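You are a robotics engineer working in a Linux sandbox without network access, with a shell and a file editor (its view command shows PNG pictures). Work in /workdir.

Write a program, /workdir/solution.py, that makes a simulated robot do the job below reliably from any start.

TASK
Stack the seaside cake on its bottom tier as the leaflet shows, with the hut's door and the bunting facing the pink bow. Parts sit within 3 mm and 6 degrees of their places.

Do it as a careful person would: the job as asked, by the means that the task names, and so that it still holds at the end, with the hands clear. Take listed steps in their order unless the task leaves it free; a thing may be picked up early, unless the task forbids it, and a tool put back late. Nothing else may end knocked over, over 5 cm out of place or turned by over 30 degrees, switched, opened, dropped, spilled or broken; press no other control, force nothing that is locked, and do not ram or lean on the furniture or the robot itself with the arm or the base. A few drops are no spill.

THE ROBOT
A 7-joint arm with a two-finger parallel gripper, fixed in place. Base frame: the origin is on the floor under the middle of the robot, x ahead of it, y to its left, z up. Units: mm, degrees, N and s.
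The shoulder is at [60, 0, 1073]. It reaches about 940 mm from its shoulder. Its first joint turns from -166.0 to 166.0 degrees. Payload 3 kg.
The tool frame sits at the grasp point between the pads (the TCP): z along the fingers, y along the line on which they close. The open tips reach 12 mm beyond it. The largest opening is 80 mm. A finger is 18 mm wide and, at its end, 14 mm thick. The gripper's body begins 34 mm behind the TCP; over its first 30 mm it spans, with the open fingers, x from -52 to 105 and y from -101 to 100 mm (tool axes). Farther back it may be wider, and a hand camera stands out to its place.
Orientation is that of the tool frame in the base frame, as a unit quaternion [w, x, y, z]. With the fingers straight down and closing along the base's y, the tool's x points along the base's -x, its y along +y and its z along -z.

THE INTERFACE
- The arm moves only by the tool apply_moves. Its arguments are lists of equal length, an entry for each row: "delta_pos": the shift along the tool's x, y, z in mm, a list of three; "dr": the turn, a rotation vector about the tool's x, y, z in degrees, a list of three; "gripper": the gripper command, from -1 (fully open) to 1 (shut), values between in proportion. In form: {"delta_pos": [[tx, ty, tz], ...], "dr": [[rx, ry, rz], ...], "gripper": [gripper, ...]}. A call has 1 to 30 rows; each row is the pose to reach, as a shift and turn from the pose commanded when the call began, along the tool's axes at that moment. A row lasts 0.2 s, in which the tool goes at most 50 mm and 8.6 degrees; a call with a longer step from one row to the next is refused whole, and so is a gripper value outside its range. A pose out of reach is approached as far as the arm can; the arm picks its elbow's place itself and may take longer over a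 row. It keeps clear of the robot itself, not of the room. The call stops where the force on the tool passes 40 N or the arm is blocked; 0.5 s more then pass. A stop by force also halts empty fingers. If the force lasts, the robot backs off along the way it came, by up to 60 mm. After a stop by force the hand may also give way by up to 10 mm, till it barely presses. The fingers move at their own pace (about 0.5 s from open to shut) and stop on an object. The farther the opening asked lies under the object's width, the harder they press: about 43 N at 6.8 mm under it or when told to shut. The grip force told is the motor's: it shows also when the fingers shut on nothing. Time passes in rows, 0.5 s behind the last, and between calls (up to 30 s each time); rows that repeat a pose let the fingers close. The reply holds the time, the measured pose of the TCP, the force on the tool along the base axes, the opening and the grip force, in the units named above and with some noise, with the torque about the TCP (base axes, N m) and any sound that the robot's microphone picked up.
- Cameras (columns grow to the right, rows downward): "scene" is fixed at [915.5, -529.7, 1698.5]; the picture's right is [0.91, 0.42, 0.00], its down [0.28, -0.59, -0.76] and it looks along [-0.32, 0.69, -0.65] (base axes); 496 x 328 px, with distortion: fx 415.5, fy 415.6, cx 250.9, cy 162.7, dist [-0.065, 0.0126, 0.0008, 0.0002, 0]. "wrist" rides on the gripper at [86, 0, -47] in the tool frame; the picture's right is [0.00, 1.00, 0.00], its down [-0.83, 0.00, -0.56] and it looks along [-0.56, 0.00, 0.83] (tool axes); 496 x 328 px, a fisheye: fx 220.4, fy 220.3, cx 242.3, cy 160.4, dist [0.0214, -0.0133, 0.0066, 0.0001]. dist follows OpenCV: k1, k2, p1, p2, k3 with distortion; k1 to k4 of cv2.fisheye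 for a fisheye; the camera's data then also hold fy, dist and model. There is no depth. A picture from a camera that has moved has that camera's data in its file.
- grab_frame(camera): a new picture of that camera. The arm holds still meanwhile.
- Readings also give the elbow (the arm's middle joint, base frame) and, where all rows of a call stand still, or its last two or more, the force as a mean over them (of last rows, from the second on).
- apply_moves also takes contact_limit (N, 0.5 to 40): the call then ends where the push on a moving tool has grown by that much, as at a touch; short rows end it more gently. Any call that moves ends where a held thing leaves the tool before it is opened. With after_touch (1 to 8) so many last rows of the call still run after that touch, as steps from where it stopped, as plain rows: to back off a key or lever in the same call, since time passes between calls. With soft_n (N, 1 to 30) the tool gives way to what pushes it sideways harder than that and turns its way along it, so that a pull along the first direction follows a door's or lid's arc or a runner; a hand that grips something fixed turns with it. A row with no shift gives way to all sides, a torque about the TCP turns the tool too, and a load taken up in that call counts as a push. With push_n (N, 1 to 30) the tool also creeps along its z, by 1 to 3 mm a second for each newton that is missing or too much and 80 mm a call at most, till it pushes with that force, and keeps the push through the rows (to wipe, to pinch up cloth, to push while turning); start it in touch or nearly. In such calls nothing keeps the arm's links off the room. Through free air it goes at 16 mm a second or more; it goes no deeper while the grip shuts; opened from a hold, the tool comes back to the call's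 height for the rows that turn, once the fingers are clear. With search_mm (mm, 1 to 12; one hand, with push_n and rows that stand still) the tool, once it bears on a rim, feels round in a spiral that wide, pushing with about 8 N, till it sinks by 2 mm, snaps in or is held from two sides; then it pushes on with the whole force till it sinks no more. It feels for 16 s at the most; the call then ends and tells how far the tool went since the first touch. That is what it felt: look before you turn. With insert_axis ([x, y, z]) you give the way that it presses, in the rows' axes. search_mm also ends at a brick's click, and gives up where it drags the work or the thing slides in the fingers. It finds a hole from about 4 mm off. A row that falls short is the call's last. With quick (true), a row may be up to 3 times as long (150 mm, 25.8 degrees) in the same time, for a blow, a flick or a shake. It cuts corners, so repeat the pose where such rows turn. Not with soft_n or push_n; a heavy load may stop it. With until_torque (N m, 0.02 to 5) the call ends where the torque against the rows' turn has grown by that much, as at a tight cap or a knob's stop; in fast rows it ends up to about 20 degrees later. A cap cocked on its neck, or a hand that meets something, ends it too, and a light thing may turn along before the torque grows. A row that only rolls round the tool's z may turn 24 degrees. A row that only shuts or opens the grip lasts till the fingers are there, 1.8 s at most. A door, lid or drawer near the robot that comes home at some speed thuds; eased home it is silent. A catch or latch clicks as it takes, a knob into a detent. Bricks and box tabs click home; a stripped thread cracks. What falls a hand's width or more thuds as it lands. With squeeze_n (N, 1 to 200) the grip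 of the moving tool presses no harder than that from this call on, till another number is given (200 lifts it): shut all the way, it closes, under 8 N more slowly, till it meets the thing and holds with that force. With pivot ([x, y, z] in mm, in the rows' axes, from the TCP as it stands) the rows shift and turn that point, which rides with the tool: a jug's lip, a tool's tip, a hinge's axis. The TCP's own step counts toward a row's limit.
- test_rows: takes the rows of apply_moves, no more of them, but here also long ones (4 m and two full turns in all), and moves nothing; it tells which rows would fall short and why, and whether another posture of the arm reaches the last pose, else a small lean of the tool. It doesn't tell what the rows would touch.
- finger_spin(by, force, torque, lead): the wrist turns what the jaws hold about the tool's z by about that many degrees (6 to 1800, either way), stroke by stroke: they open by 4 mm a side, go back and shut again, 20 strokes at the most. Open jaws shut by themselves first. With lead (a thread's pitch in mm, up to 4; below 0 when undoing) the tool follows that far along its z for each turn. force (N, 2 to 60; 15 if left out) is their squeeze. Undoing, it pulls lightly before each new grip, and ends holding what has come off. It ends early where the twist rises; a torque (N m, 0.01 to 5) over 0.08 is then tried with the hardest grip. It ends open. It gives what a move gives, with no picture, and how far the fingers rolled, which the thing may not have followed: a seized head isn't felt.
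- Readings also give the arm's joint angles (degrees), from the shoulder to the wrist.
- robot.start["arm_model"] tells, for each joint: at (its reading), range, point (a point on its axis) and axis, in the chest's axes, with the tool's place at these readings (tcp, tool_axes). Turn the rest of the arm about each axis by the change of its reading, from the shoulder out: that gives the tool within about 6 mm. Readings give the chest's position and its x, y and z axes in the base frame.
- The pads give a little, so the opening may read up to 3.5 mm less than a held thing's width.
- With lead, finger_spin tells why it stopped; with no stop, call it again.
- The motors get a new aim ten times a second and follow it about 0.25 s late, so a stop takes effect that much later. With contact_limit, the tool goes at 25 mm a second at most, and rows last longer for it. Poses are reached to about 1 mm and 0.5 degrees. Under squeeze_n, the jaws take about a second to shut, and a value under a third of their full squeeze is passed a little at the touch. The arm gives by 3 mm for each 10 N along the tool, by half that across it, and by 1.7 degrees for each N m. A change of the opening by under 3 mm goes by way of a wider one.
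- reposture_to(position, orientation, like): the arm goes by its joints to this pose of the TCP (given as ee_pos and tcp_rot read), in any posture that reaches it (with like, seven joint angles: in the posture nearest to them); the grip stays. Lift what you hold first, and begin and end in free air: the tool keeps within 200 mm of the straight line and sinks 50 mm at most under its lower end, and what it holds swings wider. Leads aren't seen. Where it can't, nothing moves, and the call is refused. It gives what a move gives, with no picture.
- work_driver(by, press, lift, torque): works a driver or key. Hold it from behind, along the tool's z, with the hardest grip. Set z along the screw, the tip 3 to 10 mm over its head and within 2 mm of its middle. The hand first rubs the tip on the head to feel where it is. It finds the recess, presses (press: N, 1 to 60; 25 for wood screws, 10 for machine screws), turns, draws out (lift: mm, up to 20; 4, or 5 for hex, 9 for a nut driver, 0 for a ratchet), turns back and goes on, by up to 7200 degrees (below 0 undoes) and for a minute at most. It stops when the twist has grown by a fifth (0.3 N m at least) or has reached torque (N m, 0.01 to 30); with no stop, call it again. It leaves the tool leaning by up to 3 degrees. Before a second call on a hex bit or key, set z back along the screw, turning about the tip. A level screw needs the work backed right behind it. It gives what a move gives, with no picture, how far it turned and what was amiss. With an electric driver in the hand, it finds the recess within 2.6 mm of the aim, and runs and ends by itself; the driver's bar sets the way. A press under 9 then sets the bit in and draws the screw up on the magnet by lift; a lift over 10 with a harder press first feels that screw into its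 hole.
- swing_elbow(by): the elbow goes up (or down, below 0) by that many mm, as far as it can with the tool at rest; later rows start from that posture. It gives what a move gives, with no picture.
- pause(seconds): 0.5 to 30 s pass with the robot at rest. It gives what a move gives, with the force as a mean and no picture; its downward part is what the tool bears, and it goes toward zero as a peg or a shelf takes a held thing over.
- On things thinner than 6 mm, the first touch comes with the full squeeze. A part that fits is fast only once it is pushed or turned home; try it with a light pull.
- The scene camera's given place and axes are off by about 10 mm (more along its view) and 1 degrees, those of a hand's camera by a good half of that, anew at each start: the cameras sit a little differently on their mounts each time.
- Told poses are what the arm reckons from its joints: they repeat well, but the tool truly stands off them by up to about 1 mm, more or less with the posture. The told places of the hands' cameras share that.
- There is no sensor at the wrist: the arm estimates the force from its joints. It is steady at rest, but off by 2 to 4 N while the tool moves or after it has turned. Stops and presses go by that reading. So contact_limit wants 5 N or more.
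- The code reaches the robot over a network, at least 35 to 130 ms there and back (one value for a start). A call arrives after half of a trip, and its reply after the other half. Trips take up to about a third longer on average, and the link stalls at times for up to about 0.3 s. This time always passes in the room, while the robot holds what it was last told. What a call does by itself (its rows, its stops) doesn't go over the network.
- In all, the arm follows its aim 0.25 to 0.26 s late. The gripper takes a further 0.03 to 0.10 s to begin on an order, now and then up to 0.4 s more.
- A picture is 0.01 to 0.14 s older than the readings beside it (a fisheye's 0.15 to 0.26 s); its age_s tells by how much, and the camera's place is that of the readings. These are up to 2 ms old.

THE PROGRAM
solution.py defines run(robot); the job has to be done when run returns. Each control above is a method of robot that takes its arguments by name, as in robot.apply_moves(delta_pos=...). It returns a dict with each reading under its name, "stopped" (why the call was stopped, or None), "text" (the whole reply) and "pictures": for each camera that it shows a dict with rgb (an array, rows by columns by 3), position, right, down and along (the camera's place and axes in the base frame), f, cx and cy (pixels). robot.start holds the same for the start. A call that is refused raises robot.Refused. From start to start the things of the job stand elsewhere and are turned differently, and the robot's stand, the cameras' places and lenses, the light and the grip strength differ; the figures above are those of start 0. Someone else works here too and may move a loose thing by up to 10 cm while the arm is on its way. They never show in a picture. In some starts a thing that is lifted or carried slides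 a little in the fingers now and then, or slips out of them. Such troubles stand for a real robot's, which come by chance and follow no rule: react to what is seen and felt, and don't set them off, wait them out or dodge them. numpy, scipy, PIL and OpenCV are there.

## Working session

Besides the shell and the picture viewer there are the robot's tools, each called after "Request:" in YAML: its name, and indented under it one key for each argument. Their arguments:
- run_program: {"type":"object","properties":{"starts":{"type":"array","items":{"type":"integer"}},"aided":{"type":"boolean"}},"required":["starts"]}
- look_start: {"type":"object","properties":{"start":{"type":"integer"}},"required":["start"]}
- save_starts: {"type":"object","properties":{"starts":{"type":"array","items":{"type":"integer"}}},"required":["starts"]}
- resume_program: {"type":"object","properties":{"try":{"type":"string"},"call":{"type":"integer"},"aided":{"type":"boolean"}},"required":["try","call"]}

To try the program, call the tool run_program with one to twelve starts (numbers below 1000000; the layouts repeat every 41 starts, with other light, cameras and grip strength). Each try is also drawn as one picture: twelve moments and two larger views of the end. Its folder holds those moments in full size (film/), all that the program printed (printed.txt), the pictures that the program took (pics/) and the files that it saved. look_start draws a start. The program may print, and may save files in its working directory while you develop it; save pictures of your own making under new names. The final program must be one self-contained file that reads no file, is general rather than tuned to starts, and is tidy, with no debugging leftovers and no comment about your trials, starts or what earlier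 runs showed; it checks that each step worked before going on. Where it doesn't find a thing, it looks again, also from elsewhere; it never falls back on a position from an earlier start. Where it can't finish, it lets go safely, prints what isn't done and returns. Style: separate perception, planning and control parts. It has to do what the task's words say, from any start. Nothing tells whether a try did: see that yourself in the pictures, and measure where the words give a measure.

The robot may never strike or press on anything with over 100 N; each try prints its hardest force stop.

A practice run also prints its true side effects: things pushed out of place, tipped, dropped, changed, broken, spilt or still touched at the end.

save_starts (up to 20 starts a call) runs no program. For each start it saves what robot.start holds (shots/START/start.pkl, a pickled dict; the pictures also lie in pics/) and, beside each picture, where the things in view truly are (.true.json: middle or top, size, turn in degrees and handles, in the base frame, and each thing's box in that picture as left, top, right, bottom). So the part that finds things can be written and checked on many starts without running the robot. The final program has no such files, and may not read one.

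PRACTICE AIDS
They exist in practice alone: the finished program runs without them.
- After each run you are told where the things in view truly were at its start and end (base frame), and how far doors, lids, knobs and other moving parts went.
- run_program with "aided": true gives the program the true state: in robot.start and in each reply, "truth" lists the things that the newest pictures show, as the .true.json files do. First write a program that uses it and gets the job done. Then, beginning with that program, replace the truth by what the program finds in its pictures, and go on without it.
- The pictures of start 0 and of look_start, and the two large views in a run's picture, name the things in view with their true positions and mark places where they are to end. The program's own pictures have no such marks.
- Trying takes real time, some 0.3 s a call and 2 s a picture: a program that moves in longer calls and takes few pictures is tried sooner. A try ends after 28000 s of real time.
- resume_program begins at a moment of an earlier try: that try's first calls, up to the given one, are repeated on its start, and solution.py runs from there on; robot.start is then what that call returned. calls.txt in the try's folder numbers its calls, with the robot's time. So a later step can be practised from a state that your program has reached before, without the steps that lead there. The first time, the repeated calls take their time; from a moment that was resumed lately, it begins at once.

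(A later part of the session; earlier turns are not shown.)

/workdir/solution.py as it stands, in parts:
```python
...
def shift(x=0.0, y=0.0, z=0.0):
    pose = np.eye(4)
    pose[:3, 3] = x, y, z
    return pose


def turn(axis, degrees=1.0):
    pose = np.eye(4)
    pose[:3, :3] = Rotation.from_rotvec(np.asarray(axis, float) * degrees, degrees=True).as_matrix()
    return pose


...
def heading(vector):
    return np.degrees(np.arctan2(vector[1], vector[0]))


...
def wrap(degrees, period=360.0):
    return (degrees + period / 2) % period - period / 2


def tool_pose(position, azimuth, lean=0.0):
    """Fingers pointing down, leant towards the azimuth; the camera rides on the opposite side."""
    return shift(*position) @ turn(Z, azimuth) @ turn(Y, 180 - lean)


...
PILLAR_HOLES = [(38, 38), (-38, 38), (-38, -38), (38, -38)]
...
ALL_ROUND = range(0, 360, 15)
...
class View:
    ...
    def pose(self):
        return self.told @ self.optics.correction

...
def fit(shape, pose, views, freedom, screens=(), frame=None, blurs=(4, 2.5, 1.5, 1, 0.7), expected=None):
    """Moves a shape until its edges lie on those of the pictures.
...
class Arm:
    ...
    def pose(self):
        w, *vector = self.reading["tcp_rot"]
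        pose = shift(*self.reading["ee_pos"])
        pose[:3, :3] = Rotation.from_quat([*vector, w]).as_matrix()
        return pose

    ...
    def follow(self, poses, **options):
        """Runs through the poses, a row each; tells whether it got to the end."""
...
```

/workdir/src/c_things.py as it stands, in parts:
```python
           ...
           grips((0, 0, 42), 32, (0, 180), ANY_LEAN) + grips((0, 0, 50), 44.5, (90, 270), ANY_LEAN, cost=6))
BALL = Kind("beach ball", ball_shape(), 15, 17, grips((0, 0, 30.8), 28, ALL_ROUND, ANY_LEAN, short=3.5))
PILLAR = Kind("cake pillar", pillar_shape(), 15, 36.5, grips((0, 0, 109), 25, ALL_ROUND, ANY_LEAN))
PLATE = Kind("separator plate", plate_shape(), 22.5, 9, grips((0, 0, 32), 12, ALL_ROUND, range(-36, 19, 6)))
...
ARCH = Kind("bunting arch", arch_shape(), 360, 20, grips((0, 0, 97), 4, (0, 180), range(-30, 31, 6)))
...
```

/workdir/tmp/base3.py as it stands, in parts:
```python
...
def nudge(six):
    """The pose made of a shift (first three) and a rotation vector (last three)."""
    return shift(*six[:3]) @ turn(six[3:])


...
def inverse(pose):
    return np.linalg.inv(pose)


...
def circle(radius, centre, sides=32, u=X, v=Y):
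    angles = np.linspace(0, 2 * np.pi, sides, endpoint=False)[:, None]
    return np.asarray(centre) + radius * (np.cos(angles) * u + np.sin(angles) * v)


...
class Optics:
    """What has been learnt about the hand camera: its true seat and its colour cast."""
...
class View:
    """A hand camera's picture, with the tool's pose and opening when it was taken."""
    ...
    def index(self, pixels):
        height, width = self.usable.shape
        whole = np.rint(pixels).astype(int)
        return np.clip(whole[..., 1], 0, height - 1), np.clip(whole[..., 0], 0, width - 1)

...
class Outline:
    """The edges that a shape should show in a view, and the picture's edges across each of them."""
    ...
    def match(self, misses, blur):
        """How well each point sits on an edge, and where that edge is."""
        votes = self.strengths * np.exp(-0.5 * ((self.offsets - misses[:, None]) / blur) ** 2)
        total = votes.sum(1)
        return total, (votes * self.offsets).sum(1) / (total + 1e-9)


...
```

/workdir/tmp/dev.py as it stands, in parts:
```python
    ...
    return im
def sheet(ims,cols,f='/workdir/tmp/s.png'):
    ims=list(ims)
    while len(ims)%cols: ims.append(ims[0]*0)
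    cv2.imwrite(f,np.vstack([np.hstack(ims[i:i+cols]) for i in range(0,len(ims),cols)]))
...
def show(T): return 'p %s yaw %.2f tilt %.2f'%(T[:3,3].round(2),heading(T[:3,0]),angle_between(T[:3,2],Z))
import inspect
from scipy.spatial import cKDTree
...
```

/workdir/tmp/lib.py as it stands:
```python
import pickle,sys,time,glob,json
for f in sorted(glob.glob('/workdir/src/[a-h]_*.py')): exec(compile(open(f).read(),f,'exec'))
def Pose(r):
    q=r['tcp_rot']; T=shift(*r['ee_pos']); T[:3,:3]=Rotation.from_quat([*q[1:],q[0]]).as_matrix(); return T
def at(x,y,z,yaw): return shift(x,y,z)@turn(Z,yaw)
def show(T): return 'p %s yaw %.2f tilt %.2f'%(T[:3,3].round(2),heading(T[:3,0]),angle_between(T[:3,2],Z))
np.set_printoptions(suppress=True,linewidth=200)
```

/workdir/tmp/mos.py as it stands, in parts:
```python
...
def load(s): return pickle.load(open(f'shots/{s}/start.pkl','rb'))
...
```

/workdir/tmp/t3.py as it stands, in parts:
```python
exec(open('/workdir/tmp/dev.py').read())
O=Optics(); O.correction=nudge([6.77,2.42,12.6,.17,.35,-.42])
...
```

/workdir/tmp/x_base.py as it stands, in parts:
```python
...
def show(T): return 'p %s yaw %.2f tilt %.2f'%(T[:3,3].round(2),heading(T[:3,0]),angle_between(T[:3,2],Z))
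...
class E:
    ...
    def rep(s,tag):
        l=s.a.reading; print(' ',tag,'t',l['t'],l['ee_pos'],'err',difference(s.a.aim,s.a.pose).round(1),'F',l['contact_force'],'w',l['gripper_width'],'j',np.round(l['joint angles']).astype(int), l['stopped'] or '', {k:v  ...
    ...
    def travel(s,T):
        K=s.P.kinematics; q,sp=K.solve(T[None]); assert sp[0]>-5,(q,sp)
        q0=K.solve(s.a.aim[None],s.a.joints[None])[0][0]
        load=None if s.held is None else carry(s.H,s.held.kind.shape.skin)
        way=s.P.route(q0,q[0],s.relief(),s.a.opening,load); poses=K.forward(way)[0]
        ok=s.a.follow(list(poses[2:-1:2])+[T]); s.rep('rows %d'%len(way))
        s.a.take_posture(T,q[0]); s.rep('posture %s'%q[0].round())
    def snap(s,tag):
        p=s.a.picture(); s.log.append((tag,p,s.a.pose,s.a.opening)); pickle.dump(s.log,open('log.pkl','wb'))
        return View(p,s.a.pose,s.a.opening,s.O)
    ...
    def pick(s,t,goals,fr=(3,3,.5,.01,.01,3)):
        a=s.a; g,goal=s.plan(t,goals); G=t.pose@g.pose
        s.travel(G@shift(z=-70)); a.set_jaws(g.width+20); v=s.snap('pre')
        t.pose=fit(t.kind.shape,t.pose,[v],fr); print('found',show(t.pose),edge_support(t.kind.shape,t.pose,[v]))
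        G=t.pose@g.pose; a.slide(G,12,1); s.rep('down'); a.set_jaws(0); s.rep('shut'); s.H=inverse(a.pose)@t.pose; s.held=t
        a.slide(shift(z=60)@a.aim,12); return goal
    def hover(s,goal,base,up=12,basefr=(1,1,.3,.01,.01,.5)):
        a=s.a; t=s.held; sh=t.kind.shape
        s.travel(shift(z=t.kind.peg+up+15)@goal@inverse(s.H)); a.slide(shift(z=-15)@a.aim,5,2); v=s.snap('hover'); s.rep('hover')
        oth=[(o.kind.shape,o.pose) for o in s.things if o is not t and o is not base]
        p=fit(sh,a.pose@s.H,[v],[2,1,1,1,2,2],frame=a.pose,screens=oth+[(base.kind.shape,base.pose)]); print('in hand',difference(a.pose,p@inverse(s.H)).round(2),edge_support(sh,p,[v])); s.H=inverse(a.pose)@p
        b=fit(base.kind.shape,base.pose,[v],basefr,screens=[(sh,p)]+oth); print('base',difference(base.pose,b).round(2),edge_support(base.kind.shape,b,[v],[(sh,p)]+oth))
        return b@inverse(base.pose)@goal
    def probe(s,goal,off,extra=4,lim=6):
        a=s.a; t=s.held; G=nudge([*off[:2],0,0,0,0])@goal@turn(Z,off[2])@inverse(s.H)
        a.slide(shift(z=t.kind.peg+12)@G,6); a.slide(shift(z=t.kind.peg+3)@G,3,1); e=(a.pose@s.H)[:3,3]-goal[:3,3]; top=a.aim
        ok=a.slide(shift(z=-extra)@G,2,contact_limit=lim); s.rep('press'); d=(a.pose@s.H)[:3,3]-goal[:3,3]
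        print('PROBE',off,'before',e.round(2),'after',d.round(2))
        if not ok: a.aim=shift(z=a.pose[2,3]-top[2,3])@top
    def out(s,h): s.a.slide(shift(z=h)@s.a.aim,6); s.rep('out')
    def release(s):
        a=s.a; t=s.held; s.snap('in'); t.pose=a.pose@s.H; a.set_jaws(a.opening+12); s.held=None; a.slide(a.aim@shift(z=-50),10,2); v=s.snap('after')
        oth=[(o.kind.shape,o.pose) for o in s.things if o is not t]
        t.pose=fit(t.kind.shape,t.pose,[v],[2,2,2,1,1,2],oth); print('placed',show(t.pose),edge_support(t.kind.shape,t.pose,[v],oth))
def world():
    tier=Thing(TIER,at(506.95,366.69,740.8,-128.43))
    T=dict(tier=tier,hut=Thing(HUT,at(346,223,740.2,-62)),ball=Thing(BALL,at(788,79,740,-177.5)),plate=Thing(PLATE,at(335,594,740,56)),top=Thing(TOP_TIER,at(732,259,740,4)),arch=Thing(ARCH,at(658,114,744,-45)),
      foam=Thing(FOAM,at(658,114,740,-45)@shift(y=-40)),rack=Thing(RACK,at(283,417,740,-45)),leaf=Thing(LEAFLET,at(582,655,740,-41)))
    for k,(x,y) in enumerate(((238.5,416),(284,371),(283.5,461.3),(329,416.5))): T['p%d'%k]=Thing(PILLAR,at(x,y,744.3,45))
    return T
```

```bash
cd /workdir; sed "s/the force on the tool changed.*//" runs/010_start24/printed.txt | cut -c1-200
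```

```text
plan beach hut 3.1762749017471323
  rows 33 t 4.3 [339.0, 236.3, 850.7] err [-0.5 -0.1 -0.1  0.2  0.1 -0.4] F [3.0, -2.8, 5.1] w 80.1 j [ 51  -1 -10 159 -27  27 -52]  
  posture [ 41.  -1.   0. 159. -26.  27. -53.] t 5.5 [339.1, 236.5, 850.9] err [-0.5 -0.2 -0.4  0.2  0.1 -0.1] F [2.7, -2.5, 5.2] w 80.1 j [ 51  -1 -10 159 -27  27 -52]  
found p [346.6  222.97 740.27] yaw -62.29 tilt 0.00 0.77448975916359
  down t 9.6 [345.9, 222.8, 782.2] err [-0.2  0.7  0.   0.   0.2 -0. ] F [3.4, -3.6, 7.2] w 52.1 j [ 50  14 -13 157 -38  15 -44]  
  shut t 12.0 [345.9, 222.7, 782.2] err [-0.1  0.7  0.   0.   0.2 -0. ] F [3.4, -3.3, 7.1] w 31.6 j [ 50  14 -13 157 -38  15 -44]  
  rows 21 t 16.6 [506.4, 367.2, 889.5] err [-0.   0.   0.2 -0.3  0.1 -0.1] F [1.5, -2.5, 2.5] w 31.6 j [ 49  25 -10 111   2  57 -13]  
  posture [ 40.  25.   0. 111.  -3.  57. -10.] t 17.7 [506.1, 367.3, 890.1] err [ 0.2  0.3 -0.3 -0.1 -0.  -0.2] F [1.5, -2.9, 2.0] w 31.6 j [ 40  24   0 111  -3  57 -10]  
  hover t 19.3 [506.2, 367.3, 874.4] err [ 0.   0.2  0.3 -0.1 -0.  -0.2] F [1.6, -1.7, 3.3] w 31.6 j [ 40  26   0 111  -3  55 -10]  
in hand [ 0.    0.58  0.05  0.3  -0.59 -0.4 ] 0.9335681253099898
base [-0.1  -0.06  0.04 -0.   -0.   -0.02] 0.9361845375392963
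  press t 24.7 [507.1, 367.0, 845.1] err [ 0.4 -0.1 -2.3 -0.  -0.3 -0.1] F [-0.5, -0.5, 9.5] w 31.6 j [ 40  29   0 111  -3  52  -9]  
PROBE (0, 0, 0) before [-0.25 -0.12 19.18] after [ 0.31  0.22 -1.72]
placed p [506.94 366.57 804.14] yaw -128.18 tilt 0.27 0.8132730117499932
plan beach ball 3.6087999206210455
  rows 35 t 33.1 [788.0, 78.5, 844.9] err [ 0.1  0.5 -0.6  0.1 -0.1 -0.2] F [4.0, -1.7, 4.9] w 43.7 j [  -4   49   13   79  -12   53 -155]  
  posture [   6.   48.    0.   80.   -0.   52. -161.] t 34.2 [788.0, 78.2, 844.9] err [ 0.2  0.8 -0.6  0.2 -0.1 -0.1] F [3.6, -1.6, 3.9] w 43.7 j [   5   48    2   80   -2   52 -161]  
found p [787.2   78.04 740.08] yaw -176.60 tilt 0.00 0.8161849991591872
  down t 37.5 [787.2, 77.9, 774.6] err [ 0.   0.1 -0.2  0.1 -0.2  0.3] F [4.0, -1.6, 4.1] w 47.6 j [   4   56    2   78   -2   47 -161]  
  shut t 40.1 [787.2, 78.0, 774.7] err [ 0.   0.  -0.3  0.1 -0.2 -0.1] F [3.7, -2.2, 4.0] w 26.3 j [   4   56    2   78   -3   47 -161]  
  rows 33 t 45.8 [464.1, 313.3, 882.3] err [-0.5  0.3  0.1 -0.1 -0.2 -0.2] F [0.8, 1.0, 0.7] w 26.0 j [ 47  12  -9 136   4  33 -17]  
  posture [ 38.  11.   0. 136.  -0.  33. -14.] t 47.1 [464.1, 312.2, 882.2] err [ 0.3 -0.3  0.2 -0.1 -0.  -0. ] F [0.8, 0.9, 0.3] w 26.0 j [ 37  12   0 136   0  33 -14]  
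  hover t 48.7 [464.1, 312.4, 867.9] err [ 0.2 -0.2 -0.5 -0.1 -0.  -0. ] F [1.1, 0.6, 0.0] w 26.0 j [ 37  13   1 136   0  31 -14]  
in hand [ 0.77  0.13 -0.92 -0.09  0.03  0.13] 0.7639778969899952
base [ 0.09 -0.84 -0.01  0.   -0.   -0.08] 0.8124390407625811
  press t 54.1 [463.9, 313.5, 834.9] err [ 0.1 -0.2 -1.4 -0.2  0.   0. ] F [-4.5, -3.5, 13.6] w 26.0 j [ 37  18   1 135   0  26 -14]  
PROBE (0, 0, 0) before [-0.21 -0.43 19.99] after [-0.01 -0.13 -2.61]
placed p [463.64 313.36 801.31] yaw 66.94 tilt 0.97 0.8540935784020552
plan cake pillar 0.6
  rows 13 t 60.5 [241.9, 422.1, 923.4] err [ 0.4  0.1 -0.4  0.3 -0.1  0.3] F [0.2, -0.3, 0.1] w 38.1 j [ 51   1  15 140   0  44   7]  
  posture [ 66.   1.   0. 140.   1.  44.   6.] t 61.6 [242.2, 422.0, 923.2] err [ 0.3 -0.2 -0.3  0.  -0.1  0.3] F [0.4, -0.1, -0.6] w 38.1 j [ 51   1  15 140   0  44   6]  
found p [237.79 416.08 744.49] yaw 45.00 tilt 0.29 0.7155192768355929
  down t 64.9 [237.5, 416.6, 853.6] err [ 0.3  0.4 -0.1  0.1 -0.1 -0.2] F [1.1, -0.4, -0.9] w 45.1 j [ 51  10  15 142  -4  34   9]  
  shut t 67.3 [237.6, 416.6, 853.6] err [ 0.2  0.3 -0.1  0.1 -0.1 -0.2] F [0.9, -0.4, -0.9] w 23.8 j [ 51  10  15 142  -4  34   9]  
  rows 36 t 73.5 [513.2, 313.2, 956.6] err [-0.4 -0.3  0.3 -0.2 -0.2 -0.3] F [-2.6, 2.9, -6.6] w 23.5 j [ 31   9   2 125   7  46  81]  
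  posture [ 33.   9.   0. 125.   8.  47.  81.] t 74.3 [512.9, 313.2, 956.3] err [-0.2 -0.5  0.6 -0.1 -0.2  0.1] F [-2.6, 2.9, -6.6] w 23.5 j [ 31   9   2 125   7  46  82]  
  hover t 75.9 [512.9, 313.2, 942.1] err [-0.1 -0.5 -0.2 -0.1 -0.2  0.1] F [-2.5, 3.3, -7.1] w 23.5 j [ 31  10   2 126   8  44  81]  
in hand [-1.5   0.7  -0.47 -0.04  0.09 -0.14] 0.7077872664664422
base [ 0.66 -0.02 -0.03 -0.   -0.    0.04] 0.9497177061484123
  press t 83.4 [511.5, 314.0, 891.5] err [ 0.2  0.1 -2.4 -0.2 -0.  -0. ] F [1.1, -1.3, 3.6] w 23.5 j [ 31  16   3 127   8  38  80]  
PROBE (0.0, 0, 0) before [ 0.19 -0.05 39.44] after [ 0.4   0.24 -1.56]
placed p [511.97 312.86 782.18] yaw -68.28 tilt 0.21 0.6898791825554076
plan cake pillar 0.8649816713537127
  rows 30 t 91.3 [287.3, 377.1, 922.5] err [ 0.3  0.2  0.5 -0.1 -0.1  0. ] F [3.3, -3.9, 7.4] w 35.6 j [ 40  -2  19 144   1  44  -2]  
  posture [ 59.  -1.   0. 144.  -0.  44.  -1.] t 92.6 [287.4, 377.1, 922.6] err [ 0.3  0.1  0.3 -0.  -0.   0.2] F [3.0, -4.1, 7.2] w 35.6 j [ 40  -2  19 144   1  44  -1]  
found p [283.71 370.63 744.75] yaw 45.00 tilt 0.44 0.7161950668543774
  down t 95.9 [283.7, 371.9, 853.6] err [-0.4  0.2  0.1  0.1 -0.1  0. ] F [4.2, -3.8, 7.3] w 44.5 j [ 40   8  18 146  -6  33   3]  
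  shut t 98.5 [283.7, 371.2, 853.6] err [ 0.2 -0.2  0.2  0.1 -0.1  0. ] F [4.0, -4.0, 7.0] w 23.5 j [ 40   8  19 146  -6  33   3]  
  rows 33 t 104.2 [560.1, 372.6, 956.7] err [-0.2 -0.2 -0.1 -0.   0.1 -0.1] F [1.7, -1.7, 0.7] w 23.5 j [ 28  21   8 107   4  54  72]  
  posture [ 35.  21.   0. 107.   7.  54.  70.] t 105.1 [559.8, 372.7, 956.5] err [ 0.1 -0.3  0.2  0.1  0.2 -0.1] F [0.6, -1.0, 1.0] w 23.5 j [ 34  21   1 107   6  54  70]  
  hover t 106.9 [560.2, 372.9, 941.8] err [-0.1  0.1 -0.2  0.1  0.1 -0.1] F [0.7, -1.5, 1.1] w 23.5 j [ 34  22   2 108   7  52  70]  
in hand [-0.78 -0.22  0.53 -0.1  -0.21  0.15] 0.706042294896032
base [ 0.7   0.66 -0.31 -0.    0.    0.05] 0.9115215503356755
  press t 111.4 [560.7, 373.2, 927.2] err [ 0.  0. -0.  0.  0. -0.] F [0.6, -0.2, 0.4] w 23.5 j [ 34  24   2 108   7  51  70] stopped in row 6: 
PROBE (0.8, 0, 0) before [ 0.79 -0.01 39.65] after [ 0.91  0.46 33.74]
placed p [555.86 374.88 818.46] yaw -53.40 tilt 1.74 0.15321119770253838
plan cake pillar 1.8419692194337123
  rows 49 t 121.1 [283.9, 461.2, 923.8] err [ 0.4 -0.1 -0.5  0.1 -0.  -0.3] F [5.1, -5.3, 10.0] w 35.6 j [ 31   8  32 134  -7  39 -81]  
  posture [ 64.   7.   0. 134.   0.  39. -86.] t 122.7 [283.1, 461.7, 923.1] err [-0.5 -0.1  0.2 -0.1  0.   0. ] F [6.0, -6.4, 8.9] w 35.6 j [ 58   7   7 134  -1  39 -85]  
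found p [283.51 461.71 744.62] yaw 45.00 tilt 0.11 0.7195551112319944
  down t 125.8 [283.4, 461.9, 853.2] err [-0.  -0.   0.4 -0.2 -0.   0. ] F [5.9, -5.7, 9.7] w 44.5 j [ 62  16   2 135  -2  30 -85]  
  shut t 128.2 [283.4, 461.9, 853.6] err [-0.  -0.   0.  -0.1 -0.1  0. ] F [5.6, -4.7, 9.9] w 23.5 j [ 62  16   2 135  -2  30 -85]  
  rows 52 t 136.1 [501.1, 420.1, 956.8] err [-0.2  0.2 -0.  -0.1 -0.1 -0.3] F [0.9, 0.5, -0.2] w 23.5 j [ 65  19 -22 113   9  50  76]  
  posture [ 44.  18.   0. 113.  -0.  50.  82.] t 137.5 [501.2, 419.9, 956.8] err [-0.4  0.1 -0.   0.3 -0.   0.2] F [1.2, 0.5, -0.8] w 23.5 j [ 43  18   0 112   0  50  82]  
  hover t 139.3 [501.0, 419.8, 941.6] err [-0.3 -0.1  0.2 -0.  -0.2  0.2] F [0.5, -0.2, -0.1] w 23.5 j [ 43  19   0 113   0  48  82]  
in hand [-0.19  0.07  0.28  1.02 -0.11  0.36] 0.7675529769229148
base [ 0.43  0.46 -0.16 -0.   -0.   -0.04] 0.8720398634313093
  press t 143.6 [502.6, 419.8, 927.5] err [ 0.  0.  0. -0.  0. -0.] F [0.7, -0.6, -0.3] w 23.5 j [ 43  20   0 114   0  45  82] stopped in row 6: 
PROBE (1.6, 0, 0) before [ 1.06 -0.49 39.1 ] after [ 1.36  0.01 34.1 ]
placed p [502.12 420.58 819.18] yaw -143.41 tilt 0.86 0.24507806388321038
plan cake pillar 2.001299809098534
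  rows 51 t 153.3 [328.5, 416.2, 923.1] err [-0.3  0.5  0.2  0.   0.1 -0.1] F [4.3, -5.8, 8.9] w 35.6 j [ 36   5  22 138  -3  38 -91]  
  posture [ 57.   4.   0. 138.   0.  38. -93.] t 154.6 [328.4, 416.4, 923.2] err [-0.5  0.4  0.1  0.   0.   0. ] F [4.1, -5.5, 8.3] w 35.6 j [ 54   4   3 138   0  38 -92]  
found p [329.3  416.43 744.78] yaw 45.00 tilt 0.32 0.7194619397916816
  down t 157.7 [328.5, 416.5, 853.4] err [-0.2  0.   0.4 -0.1 -0.2  0. ] F [3.7, -5.5, 8.3] w 44.5 j [ 54  14   4 138  -2  28 -92]  
  shut t 160.1 [328.5, 416.6, 853.8] err [-0.2 -0.  -0.  -0.1 -0.2  0. ] F [4.5, -5.0, 9.3] w 23.5 j [ 54  14   4 138  -2  28 -92]  
  rows 32 t 165.9 [453.9, 360.5, 956.6] err [ 0.  -0.2  0.2 -0.  -0.1 -0.2] F [2.2, -3.1, 4.2] w 23.5 j [ 47   6  -4 129   1  44   5]  
  posture [ 42.   6.   0. 129.   0.  45.   6.] t 167.0 [453.7, 360.6, 956.6] err [ 0.1  0.   0.2 -0.  -0.1 -0.3] F [2.2, -3.1, 4.2] w 23.5 j [ 47   6  -4 129   1  44   5]  
  hover t 168.8 [453.7, 360.6, 941.7] err [ 0.1  0.   0.1 -0.  -0.1 -0.3] F [1.7, -3.2, 4.2] w 23.5 j [ 46   8  -4 130   1  42   5]  
in hand [ 0.07 -0.02  0.06  0.78 -0.04 -0.23] 0.7228166075511032
base [-0.12 -0.32 -0.14 -0.   -0.   -0.06] 0.7676812546407341
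  press t 172.7 [456.0, 361.2, 929.5] err [ 0. -0.  0. -0. -0.  0.] F [0.3, 0.1, -0.3] w 23.5 j [ 41   9   1 130   1  41   6] stopped in row 4: 
PROBE (2.4000000000000004, 0, 0) before [ 3.02  0.28 39.06] after [ 2.98 -0.1  36.26]
placed p [453.16 360.43 818.36] yaw -68.72 tilt 2.60 0.23809110641236028
```

View /workdir/runs/010_start24/film.png

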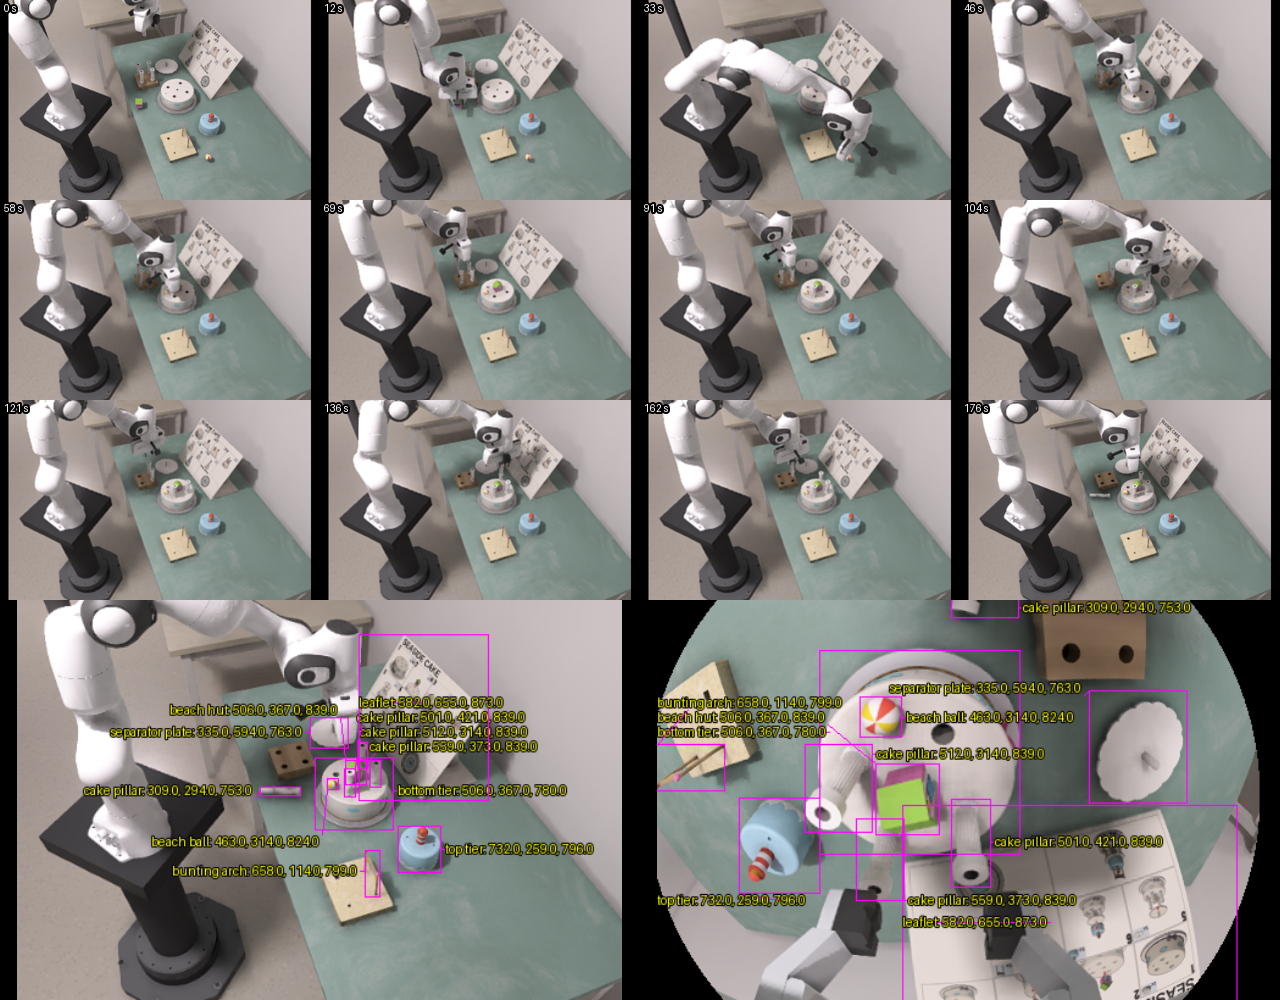

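```bash
cd /workdir; tail -22 runs/010_start24/calls.txt | cut -c1-160
sed -i 's/BALL = Kind("beach ball", ball_shape(), 15, 17,/BALL = Kind("beach ball", ball_shape(), 15, 18,/; s/pillar_shape(), 15, 36.5,/pillar_shape(), 15, 38,/' src/c_things.py
```

```text
87 143.7 s grab_frame
88 144.9 s apply_moves
89 146.9 s apply_moves
90 147.0 s grab_frame
91 153.3 s apply_moves
92 154.6 s reposture_to
93 155.6 s apply_moves
94 155.7 s grab_frame
95 157.7 s apply_moves
96 160.1 s apply_moves
97 161.9 s apply_moves
98 165.9 s apply_moves
99 167.0 s reposture_to
100 168.8 s apply_moves
101 168.8 s grab_frame
102 169.8 s apply_moves
103 171.4 s apply_moves
104 172.7 s apply_moves
105 172.8 s grab_frame
106 173.8 s apply_moves
107 176.0 s apply_moves
108 176.1 s grab_frame
```

```bash
cd /workdir; cat >> tmp/x_base.py <<'EOF'
def search(e,goal,push=10,mm=4):
    a=e.a; t0=a.reading['t']; a.follow([a.aim]*2,push_n=push,search_mm=mm,insert_axis=list(-a.aim[2,:3])); e.rep('search'); print('  took',a.reading['t']-t0,'at',((a.pose@e.H)[:3,3]-goal[:3,3]).round(2))
EOF
cat > tmp/x5.py <<'EOF'
def run(robot):
    T=world(); e=E(robot,list(T.values())); tier=T['tier']; a=e.a; a.asked_opening=36
    T['hut'].pose=tier.pose@shift(z=64); T['ball'].pose=tier.pose@shift(69,0,62)
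    for k,(x,y) in enumerate(PILLAR_HOLES[:3]): T['p%d'%k].pose=tier.pose@shift(x,y,42)
    x,y=PILLAR_HOLES[3]
    g=e.pick(T['p3'],[tier.pose@shift(x,y,42)@turn(Z,k) for k in ALL_ROUND],(3,3,.5,.5,.5,.01)); g=e.hover(g,tier)
    e.probe(g,(1.5,0,0),lim=14); e.out(45)
    e.probe(g,(0,3,0),lim=14); search(e,g); e.release()
    for k in range(4):
        p=T['p%d'%k]; print(show(p.pose))
    z=42+115.3-9
    g=e.pick(T['plate'],[tier.pose@shift(z=z)@turn(Z,k) for k in range(0,360,90)],(3,3,.5,.01,.01,3)); g=e.hover(g,tier)
    e.probe(g,(0,0,11.25),extra=-3); e.out(15)
    e.probe(g,(0,0,33.75),extra=-3); e.out(15)
    e.probe(g,(0,0,0),lim=14); e.release()
    g=e.pick(T['top'],[T['plate'].pose@shift(z=13.5)@turn(Z,k-heading(T['plate'].pose[:3,0])+heading(tier.pose[:3,0])) for k in (0,180)],(3,3,.5,.01,.01,3)); g=e.hover(g,T['plate'])
    e.probe(g,(0,0,0),lim=14); e.release()
    top=T['top']; vs=[]
    for az in (-30,40,110):
        e.travel(tool_pose(top.pose[:3,3]+[0,0,140],az)); vs.append(e.snap('top'))
    top.pose=fit(top.kind.shape,top.pose,vs,[1,1,1,1,1,3]); print('top',show(top.pose))
    k=0 if abs(wrap(heading(top.pose[:3,0])-heading(tier.pose[:3,0])))<90 else 180
    g=e.pick(T['arch'],[top.pose@shift(z=62.2-20)@turn(Z,k)],(3,3,.5,2,.5,3)); g=e.hover(g,top)
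    e.probe(g,(0,0,0),extra=12,lim=8); e.release()
    for az in (-30,40,110):
        e.travel(tool_pose(top.pose[:3,3]+[0,0,190],az)); vs.append(e.snap('end'))
EOF
cat src/[a-g]_*.py tmp/x_base.py tmp/x5.py > solution.py
```

```text
(no output)
```

Request:
resume_program:
  try: "010_start24"
  call: 90
  aided: true

```text
start 24: the program ran to its end; ended at 328 s after 103 calls; force stops 0; side effects: none; picture: runs/011_start24/film.png
truly, at the start (base frame, mm): bottom tier middle [506.0, 368.0, 780.0], turned -129.0 degrees; cake pillar middle [238.0, 417.0, 801.0], turned -45.0 degrees; cake pillar middle [283.0, 372.0, 801.0], turned -45.0 degrees; cake pillar middle [283.0, 462.0, 801.0], turned -45.0 degrees; cake pillar middle [328.0, 417.0, 801.0], turned -45.0 degrees; separator plate middle [335.0, 594.0, 763.0], turned 56.0 degrees; top tier middle [732.0, 259.0, 796.0], turned 4.0 degrees; beach hut middle [346.0, 224.0, 775.0], turned -63.0 degrees; beach ball middle [788.0, 79.0, 762.0], turned -177.0 degrees; bunting arch middle [658.0, 114.0, 799.0], turned -45.0 degrees; leaflet middle [582.0, 655.0, 873.0], turned -41.0 degrees
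truly, at the end (base frame, mm): bottom tier middle [506.0, 367.0, 780.0], turned -129.0 degrees; cake pillar middle [512.0, 314.0, 839.0], turned -159.0 degrees; cake pillar middle [560.0, 373.0, 839.0], turned -143.0 degrees; cake pillar middle [485.0, 322.0, 832.0], turned 29.0 degrees; separator plate middle [507.0, 368.0, 911.0], turned -39.0 degrees; top tier middle [507.0, 367.0, 957.0], turned 51.0 degrees; beach hut middle [506.0, 367.0, 839.0], turned -129.0 degrees; beach ball middle [463.0, 313.0, 824.0], turned 66.0 degrees; bunting arch middle [622.0, 253.0, 748.0], turned -147.0 degrees; leaflet middle [582.0, 655.0, 873.0], turned -41.0 degrees
.1] F [-0.1, -1.8, -0.5] w 34.2 j [  10   22    1  114   -1   44 -124]  
found p [657.41 116.78 744.47] yaw -44.14 tilt 2.68 0.8188953306407428
  down t 296.9 [656.4, 111.8, 841.1] err [ 0.   0.7  0.2 -0.   0.1  0.4] F [0.5, -1.3, -0.4] w 24.1 j [   7   29    3  115    2   35 -127]  
  shut t 299.3 [656.5, 111.9, 841.3] err [0.  0.5 0.  0.  0.2 0.3] F [0.5, -1.1, 0.0] w 4.2 j [   7   29    3  115    2   35 -127]  
  rows 26 t 304.5 [507.2, 366.8, 1088.0] err [-0.   0.1 -0.2 -0.   0.1 -0.3] F [-1.9, 1.3, -2.7] w 4.2 j [ 32   5   8 110  -1  66 -12]  
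  posture [ 39.   5.   0. 110.  -0.  65. -12.] t 305.4 [507.3, 366.6, 1088.0] err [ 0.1 -0.1 -0.2 -0.   0.1 -0.3] F [-2.0, 1.4, -2.9] w 4.2 j [ 32   5   8 110  -1  66 -12]  
  hover t 307.2 [507.2, 366.4, 1072.7] err [ 0.3 -0.1  0.1 -0.   0.1 -0.3] F [-2.8, 2.1, -3.8] w 4.2 j [ 32   5   8 112  -1  64 -12]  
in hand [ 2.85  0.78 -1.92  0.36  2.43  0.08] 0.7510640403187125
base [ 0.16 -0.   -0.4  -0.   -0.   -0.22] 0.7513804488169932
  press t 311.3 [510.5, 368.6, 1060.4] err [ 0.  0.  0. -0. -0.  0.] F [0.1, -0.2, 1.7] w 4.2 j [ 31   5   8 114   0  58 -12] stopped in row 4: the force on the tool changed by as much as was asked; the commanded pose now lies on the row's line, as far along as the tool got {'stopped in row 4': "the force on the tool changed by as much as was asked; the commanded pose now lies on the row's line, as far along as the tool got"}
PROBE (0, 0, 0) before [ 0.8  -0.15 22.79] after [ 0.9   0.05 21.79]
placed p [507.77 365.29 967.47] yaw -129.51 tilt 1.11 0.2206358285697118
  rows 24 t 318.3 [507.7, 366.6, 1092.2] err [ 0.2  0.3 -0.5 -0.2  0.1  0.3] F [-2.6, 2.4, -4.7] w 16.2 j [ 32   4   7 110   0  66  70]  
  posture [ 39.   4.   0. 110.  -0.  66.  69.] t 319.2 [507.7, 366.6, 1092.2] err [ 0.2  0.3 -0.5 -0.2  0.1  0.1] F [-2.3, 2.6, -5.0] w 16.2 j [ 32   4   7 110   0  66  70]  
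  rows 23 t 322.4 [507.8, 366.2, 1092.0] err [-0.  -0.1 -0.3  0.1  0.   0.1] F [-0.4, 0.6, -0.9] w 16.2 j [ 30   4  10 110  -1  66   0]  
  posture [ 39.   4.   0. 110.  -0.  66.  -1.] t 323.4 [507.9, 366.1, 1091.8] err [-0.  -0.2 -0.1  0.1  0.   0.2] F [-0.6, 0.6, -0.9] w 16.2 j [ 30   4  10 110  -1  66   0]  
  rows 23 t 326.6 [508.2, 366.1, 1092.0] err [ 0.3 -0.4 -0.3 -0.   0.  -0.1] F [1.8, -0.1, 3.4] w 16.2 j [ 28   5  12 110  -1  66 -70]  
  posture [ 39.   4.   0. 110.  -0.  66. -71.] t 327.6 [508.0, 366.2, 1092.0] err [ 0.1 -0.2 -0.3  0.   0.   0. ] F [1.9, -0.2, 2.7] w 16.2 j [ 38   4   1 110   0  66 -71]
```

```bash
cd /workdir; sed "s/the force on the tool changed.*//" runs/011_start24/printed.txt | grep -v "^  rows\|^  posture" | cut -c1-420
```

```text
plan cake pillar 0.5012998090985339
found p [329.28 416.38 744.68] yaw 45.00 tilt 0.30 0.7241188094004427
  down t 157.7 [328.8, 416.2, 853.8] err [ 0.2  0.2 -0.1  0.1 -0.3  0.1] F [3.7, -5.6, 8.2] w 44.5 j [ 56  14   1 138  -1  28 -92]  
  shut t 160.1 [328.8, 416.3, 853.9] err [ 0.2  0.1 -0.2 -0.1  0.1  0.1] F [4.9, -5.0, 7.6] w 23.5 j [ 56  14   1 138  -1  28 -92]  
  hover t 170.2 [453.1, 360.8, 942.3] err [ 0.4 -0.1 -0.3  0.   0.1 -0.1] F [1.4, -1.9, -0.5] w 23.5 j [ 42   8   1 130   0  43  66]  
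in hand [-0.86  0.37  0.15  0.07 -0.2  -0.07] 0.7634502677920207
base [-0.16 -0.03  0.01 -0.   -0.   -0.14] 0.8440073280189554
  press t 177.8 [453.8, 361.7, 891.8] err [ 0.6  0.5 -3.6  0.2 -0.3  0.1] F [-0.6, 1.4, 2.2] w 23.5 j [ 41  14   1 130   0  36  67]  
PROBE (1.5, 0, 0) before [ 1.48  0.01 41.01] after [ 1.55  0.15 -0.38]
  out t 179.9 [454.0, 361.0, 933.4] err [ 0.1 -0.1 -0.2  0.1 -0.1  0.1] F [-1.0, -0.1, -0.9] w 23.5 j [ 41   9   1 130   0  42  66]  
  press t 185.2 [453.1, 363.9, 920.8] err [ 0.  0.  0. -0. -0. -0.] F [-1.2, -1.6, 6.5] w 23.5 j [ 41  10   2 130   0  40  67] stopped in row 12: 
PROBE (0, 3, 0) before [-0.02  3.11 41.11] after [ 0.68  2.61 28.61]
  search t 202.0 [457.1, 363.3, 920.2] err [ 0.  0.  0.  0.  0. -0.] F [0.1, 0.9, 7.0] w 22.7 j [ 40  11   2 130   0  40  66]  {'the tool went since the first touch': [3.8, -0.6, -0.4]}
  took 16.80000000000001 at [ 4.65  2.91 28.01]
placed p [456.41 363.69 808.33] yaw -128.52 tilt 1.23 0.28304175342907534
p [513.1 313.3 782.8] yaw -128.43 tilt 0.00
p [560.34 372.84 782.8 ] yaw -128.43 tilt 0.00
p [500.8  420.08 782.8 ] yaw -128.43 tilt 0.00
p [456.41 363.69 808.33] yaw -128.52 tilt 1.23
plan separator plate 0.0
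found p [335.42 593.55 740.43] yaw 56.83 tilt 0.00 0.7695981319733961
  down t 214.0 [335.7, 593.2, 772.8] err [ 0.1 -0.4 -0.4  0.3  0.  -0.1] F [3.2, -2.7, 4.8] w 31.9 j [ 64  43   1 101  -1  35   9]  
  shut t 216.4 [335.7, 593.9, 772.7] err [-0.4 -0.  -0.3  0.3  0.  -0.1] F [3.0, -3.2, 5.3] w 11.8 j [ 64  44   1 101  -1  35   9]  
  hover t 225.5 [507.1, 366.7, 942.3] err [ 0.3  0.1  0.1 -0.  -0.1 -0.1] F [-0.7, 0.0, -1.1] w 11.8 j [ 39  14   0 120   0  46  78]  
in hand [-0.44  0.05 -0.19  0.32 -0.19 -0.01] 0.6339850958764959
base [ 0.51  0.26  0.11 -0.   -0.    0.02] 0.726362260211022
  press t 229.8 [506.7, 366.7, 929.6] err [ 0.  0. -0. -0.  0. -0.] F [-1.2, -0.3, 0.1] w 11.8 j [ 38  16   2 120   0  44  67] stopped in row 5: 
PROBE (0, 0, 11.25) before [ 0.08  0.47 12.71] after [-0.07  0.6   8.31]
  out t 230.9 [506.7, 366.0, 944.3] err [ 0.1 -0.1  0.3  0.1 -0.1  0.2] F [-0.4, -0.3, -2.6] w 11.8 j [ 38  14   2 120   0  46  67]  
  press t 235.5 [507.0, 366.0, 924.6] err [-0.2 -0.  -0.3 -0.  -0.1  0.3] F [-0.4, -1.1, -0.7] w 11.8 j [ 35  16   4 121  -2  44  45]  
PROBE (0, 0, 33.75) before [ 0.52 -0.21 12.41] after [ 0.22 -0.01  3.31]
  out t 236.7 [506.9, 366.0, 938.6] err [-0.1 -0.   0.7  0.1  0.   0.3] F [0.5, -0.1, -0.1] w 11.8 j [ 35  15   4 120  -1  45  45]  
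  press t 242.3 [506.9, 366.5, 920.3] err [ 0.2  0.4 -3.  -0.  -0.1 -0.2] F [-0.9, -0.1, 5.4] w 11.8 j [ 38  16   1 121   0  43  78]  
PROBE (0, 0, 0) before [ 0.13  0.08 12.41] after [ 0.15  0.44 -0.99]
placed p [506.63 366.1  888.49] yaw -38.18 tilt 0.24 0.7059807648669195
plan top tier 0.0
found p [732.44 257.69 740.53] yaw 4.08 tilt 0.00 0.8555131802401454
  down t 254.6 [732.9, 257.5, 823.0] err [-0.2 -0.5  0.5 -0.2  0.2 -0.1] F [2.0, -3.3, 4.7] w 41.7 j [ 20  48   1  83  -1  49 -28]  
  shut t 257.0 [732.8, 257.8, 823.2] err [-0.3 -0.2  0.3 -0.2  0.2 -0.1] F [2.4, -3.2, 4.7] w 22.1 j [ 20  48   1  83  -1  49 -28]  
  hover t 264.5 [507.1, 366.8, 1030.2] err [ 0.1 -0.2 -0.   0.1  0.1 -0.1] F [2.3, -4.3, 6.8] w 22.1 j [ 33   8   6 115  -1  58 -56]  
in hand [ 0.21 -0.05 -0.03  0.08 -0.12  0.13] 0.8186164279943825
base [ 0.38 -0.19  0.23 -0.    0.   -0.18] 0.7000192486867537
  press t 271.9 [507.7, 366.7, 984.3] err [ 0.1 -0.7 -3.4  0.1 -0.1 -0.1] F [-2.1, -2.8, 4.3] w 22.1 j [ 39  11   1 118   0  52 -57]  
PROBE (0, 0, 0) before [ 0.84 -0.08 36.53] after [ 0.82  0.23 -0.57]
placed p [507.66 366.56 901.7 ] yaw 51.44 tilt 0.19 0.8540231091876583
top p [507.74 366.23 901.66] yaw 51.66 tilt 0.07
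plan bunting arch 0.0
found p [657.41 116.78 744.47] yaw -44.14 tilt 2.68 0.8188953306407428
  down t 296.9 [656.4, 111.8, 841.1] err [ 0.   0.7  0.2 -0.   0.1  0.4] F [0.5, -1.3, -0.4] w 24.1 j [   7   29    3  115    2   35 -127]  
  shut t 299.3 [656.5, 111.9, 841.3] err [0.  0.5 0.  0.  0.2 0.3] F [0.5, -1.1, 0.0] w 4.2 j [   7   29    3  115    2   35 -127]  
  hover t 307.2 [507.2, 366.4, 1072.7] err [ 0.3 -0.1  0.1 -0.   0.1 -0.3] F [-2.8, 2.1, -3.8] w 4.2 j [ 32   5   8 112  -1  64 -12]  
in hand [ 2.85  0.78 -1.92  0.36  2.43  0.08] 0.7510640403187125
base [ 0.16 -0.   -0.4  -0.   -0.   -0.22] 0.7513804488169932
  press t 311.3 [510.5, 368.6, 1060.4] err [ 0.  0.  0. -0. -0.  0.] F [0.1, -0.2, 1.7] w 4.2 j [ 31   5   8 114   0  58 -12] stopped in row 4: 
PROBE (0, 0, 0) before [ 0.8  -0.15 22.79] after [ 0.9   0.05 21.79]
placed p [507.77 365.29 967.47] yaw -129.51 tilt 1.11 0.2206358285697118
```

View /workdir/runs/011_start24/film.png

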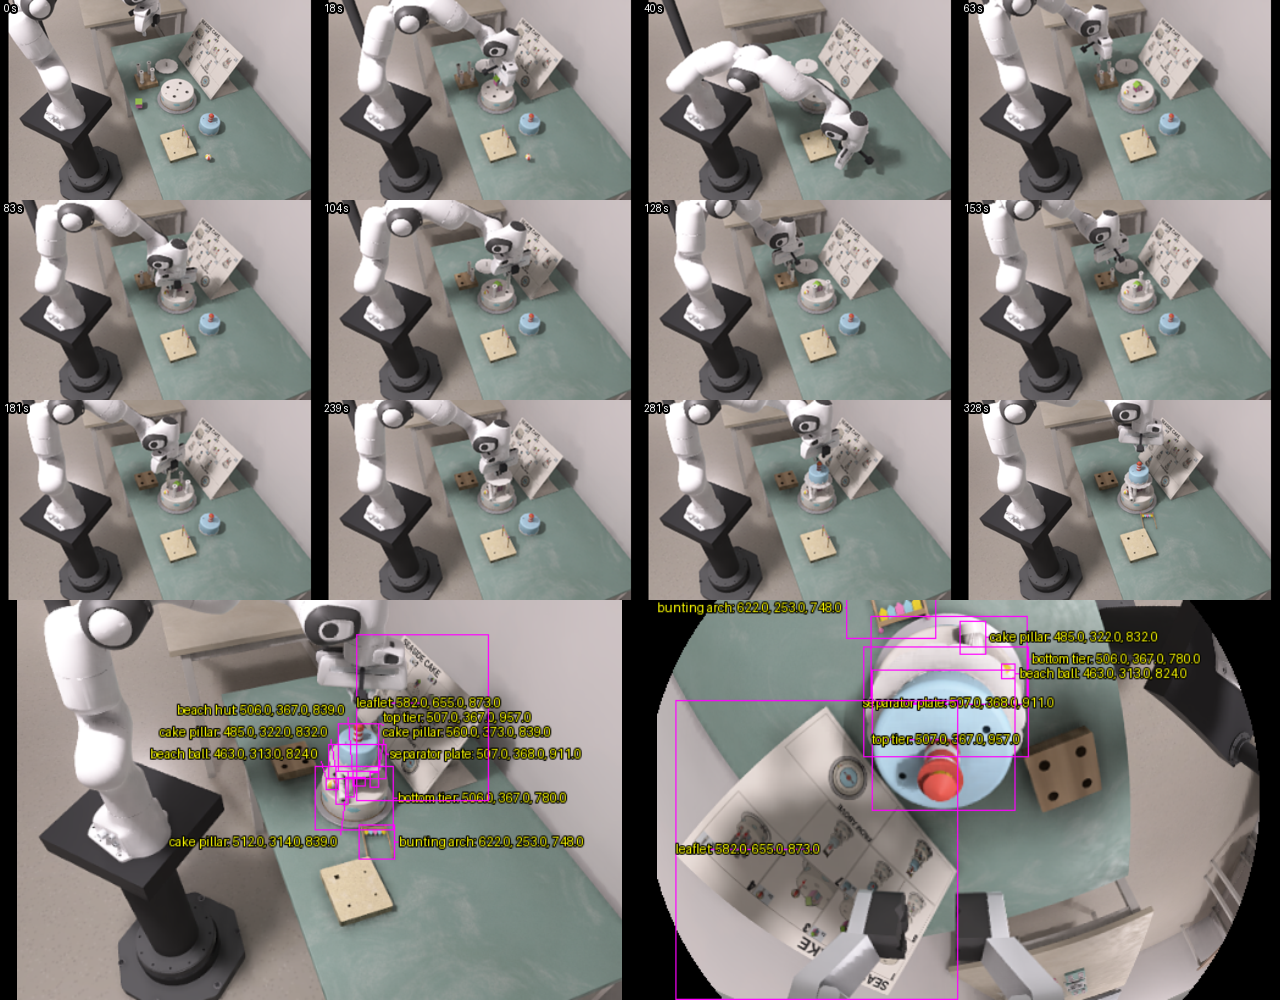

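```bash
cd /workdir; cat >> tmp/lib.py <<'EOF'
def logviews(run,O,f='log.pkl'):
    out=[]
    for tag,p,T,w in pickle.load(open(f'/workdir/runs/{run}/{f}','rb')):
        v=View(p,T,w,O); v.rgb=p['rgb']; v.tag=tag; out.append(v)
    return out
def overlay(v,items,size=400,pad=12,screens=(),box_=None,draw=True):
    ls=[Outline(s,p,v,screens,2) for s,p in items]; px=np.vstack([l.pixels for l in ls if len(l.points)] or [np.array([[0,0],[496,328.]])])
    lo,hi=px.min(0)-pad,px.max(0)+pad
    if box_ is not None: lo,hi=np.array(box_[:2]),np.array(box_[2:])
    c=(lo+hi)/2; k=size/(hi-lo).max()
    M=np.array([[-k,0,size/2+k*c[0]],[0,-k,size/2+k*c[1]]])
    im=cv2.warpAffine(v.rgb[:,:,::-1],M,(size,size),flags=cv2.INTER_CUBIC)
    for l in ls:
        if not len(l.points) or not draw: continue
        t=l.match(np.zeros(len(l.points)),0.8)[0]
        for q,g in zip(l.pixels@M[:,:2].T+M[:,2],t): cv2.circle(im,(int(q[0]*16),int(q[1]*16)),14,(255,0,0) if g>0.4 else (0,0,255),-1,cv2.LINE_AA,4)
    return im
def sheet(ims,cols,f='/workdir/tmp/s.png'):
    ims=list(ims)
    while len(ims)%cols: ims.append(ims[0]*0)
    cv2.imwrite(f,np.vstack([np.hstack(ims[i:i+cols]) for i in range(0,len(ims),cols)]))
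_d=open('/workdir/tmp/dev.py').read(); exec(_d[_d.index('import inspect'):]); exec(open('/workdir/tmp/models.py').read())
def O24():
    O=Optics(); O.correction=nudge([6.77,2.42,12.6,.17,.35,-.42]); return O
EOF
cat > tmp/t4.py <<'EOF'
exec(open('/workdir/tmp/lib.py').read())
V=logviews('011_start24',O24()); print([(i,v.tag) for i,v in enumerate(V)])
A=ARCH.shape; p0=at(657.41,116.78,744.47,-44.14)
p0=fit(A,at(658,114,744,-45),[V[15]],(3,3,.5,2,.5,3)); print(show(p0))
G=p0@[g for g in ARCH.grips if g.cost==0][1].pose
if abs(wrap(heading(G[:3,0])-heading(V[15].tool[:3,0])))>90: G=p0@[g for g in ARCH.grips if g.cost==0][0].pose
H=inverse(G)@p0
sheet([overlay(V[15],[(A,p0)],600,draw=False),overlay(V[16],[(A,V[16].tool@H)],600,draw=False),overlay(V[15],[(A,p0)],600),overlay(V[16],[(A,V[16].tool@H)],600)],2)
EOF
python3 tmp/t4.py
```

```text
[(0, 'pre'), (1, 'hover'), (2, 'in'), (3, 'after'), (4, 'pre'), (5, 'hover'), (6, 'in'), (7, 'after'), (8, 'pre'), (9, 'hover'), (10, 'in'), (11, 'after'), (12, 'top'), (13, 'top'), (14, 'top'), (15, 'pre'), (16, 'hover'), (17, 'in'), (18, 'after'), (19, 'end'), (20, 'end'), (21, 'end')]
p [657.41 116.78 744.47] yaw -44.14 tilt 2.68
```

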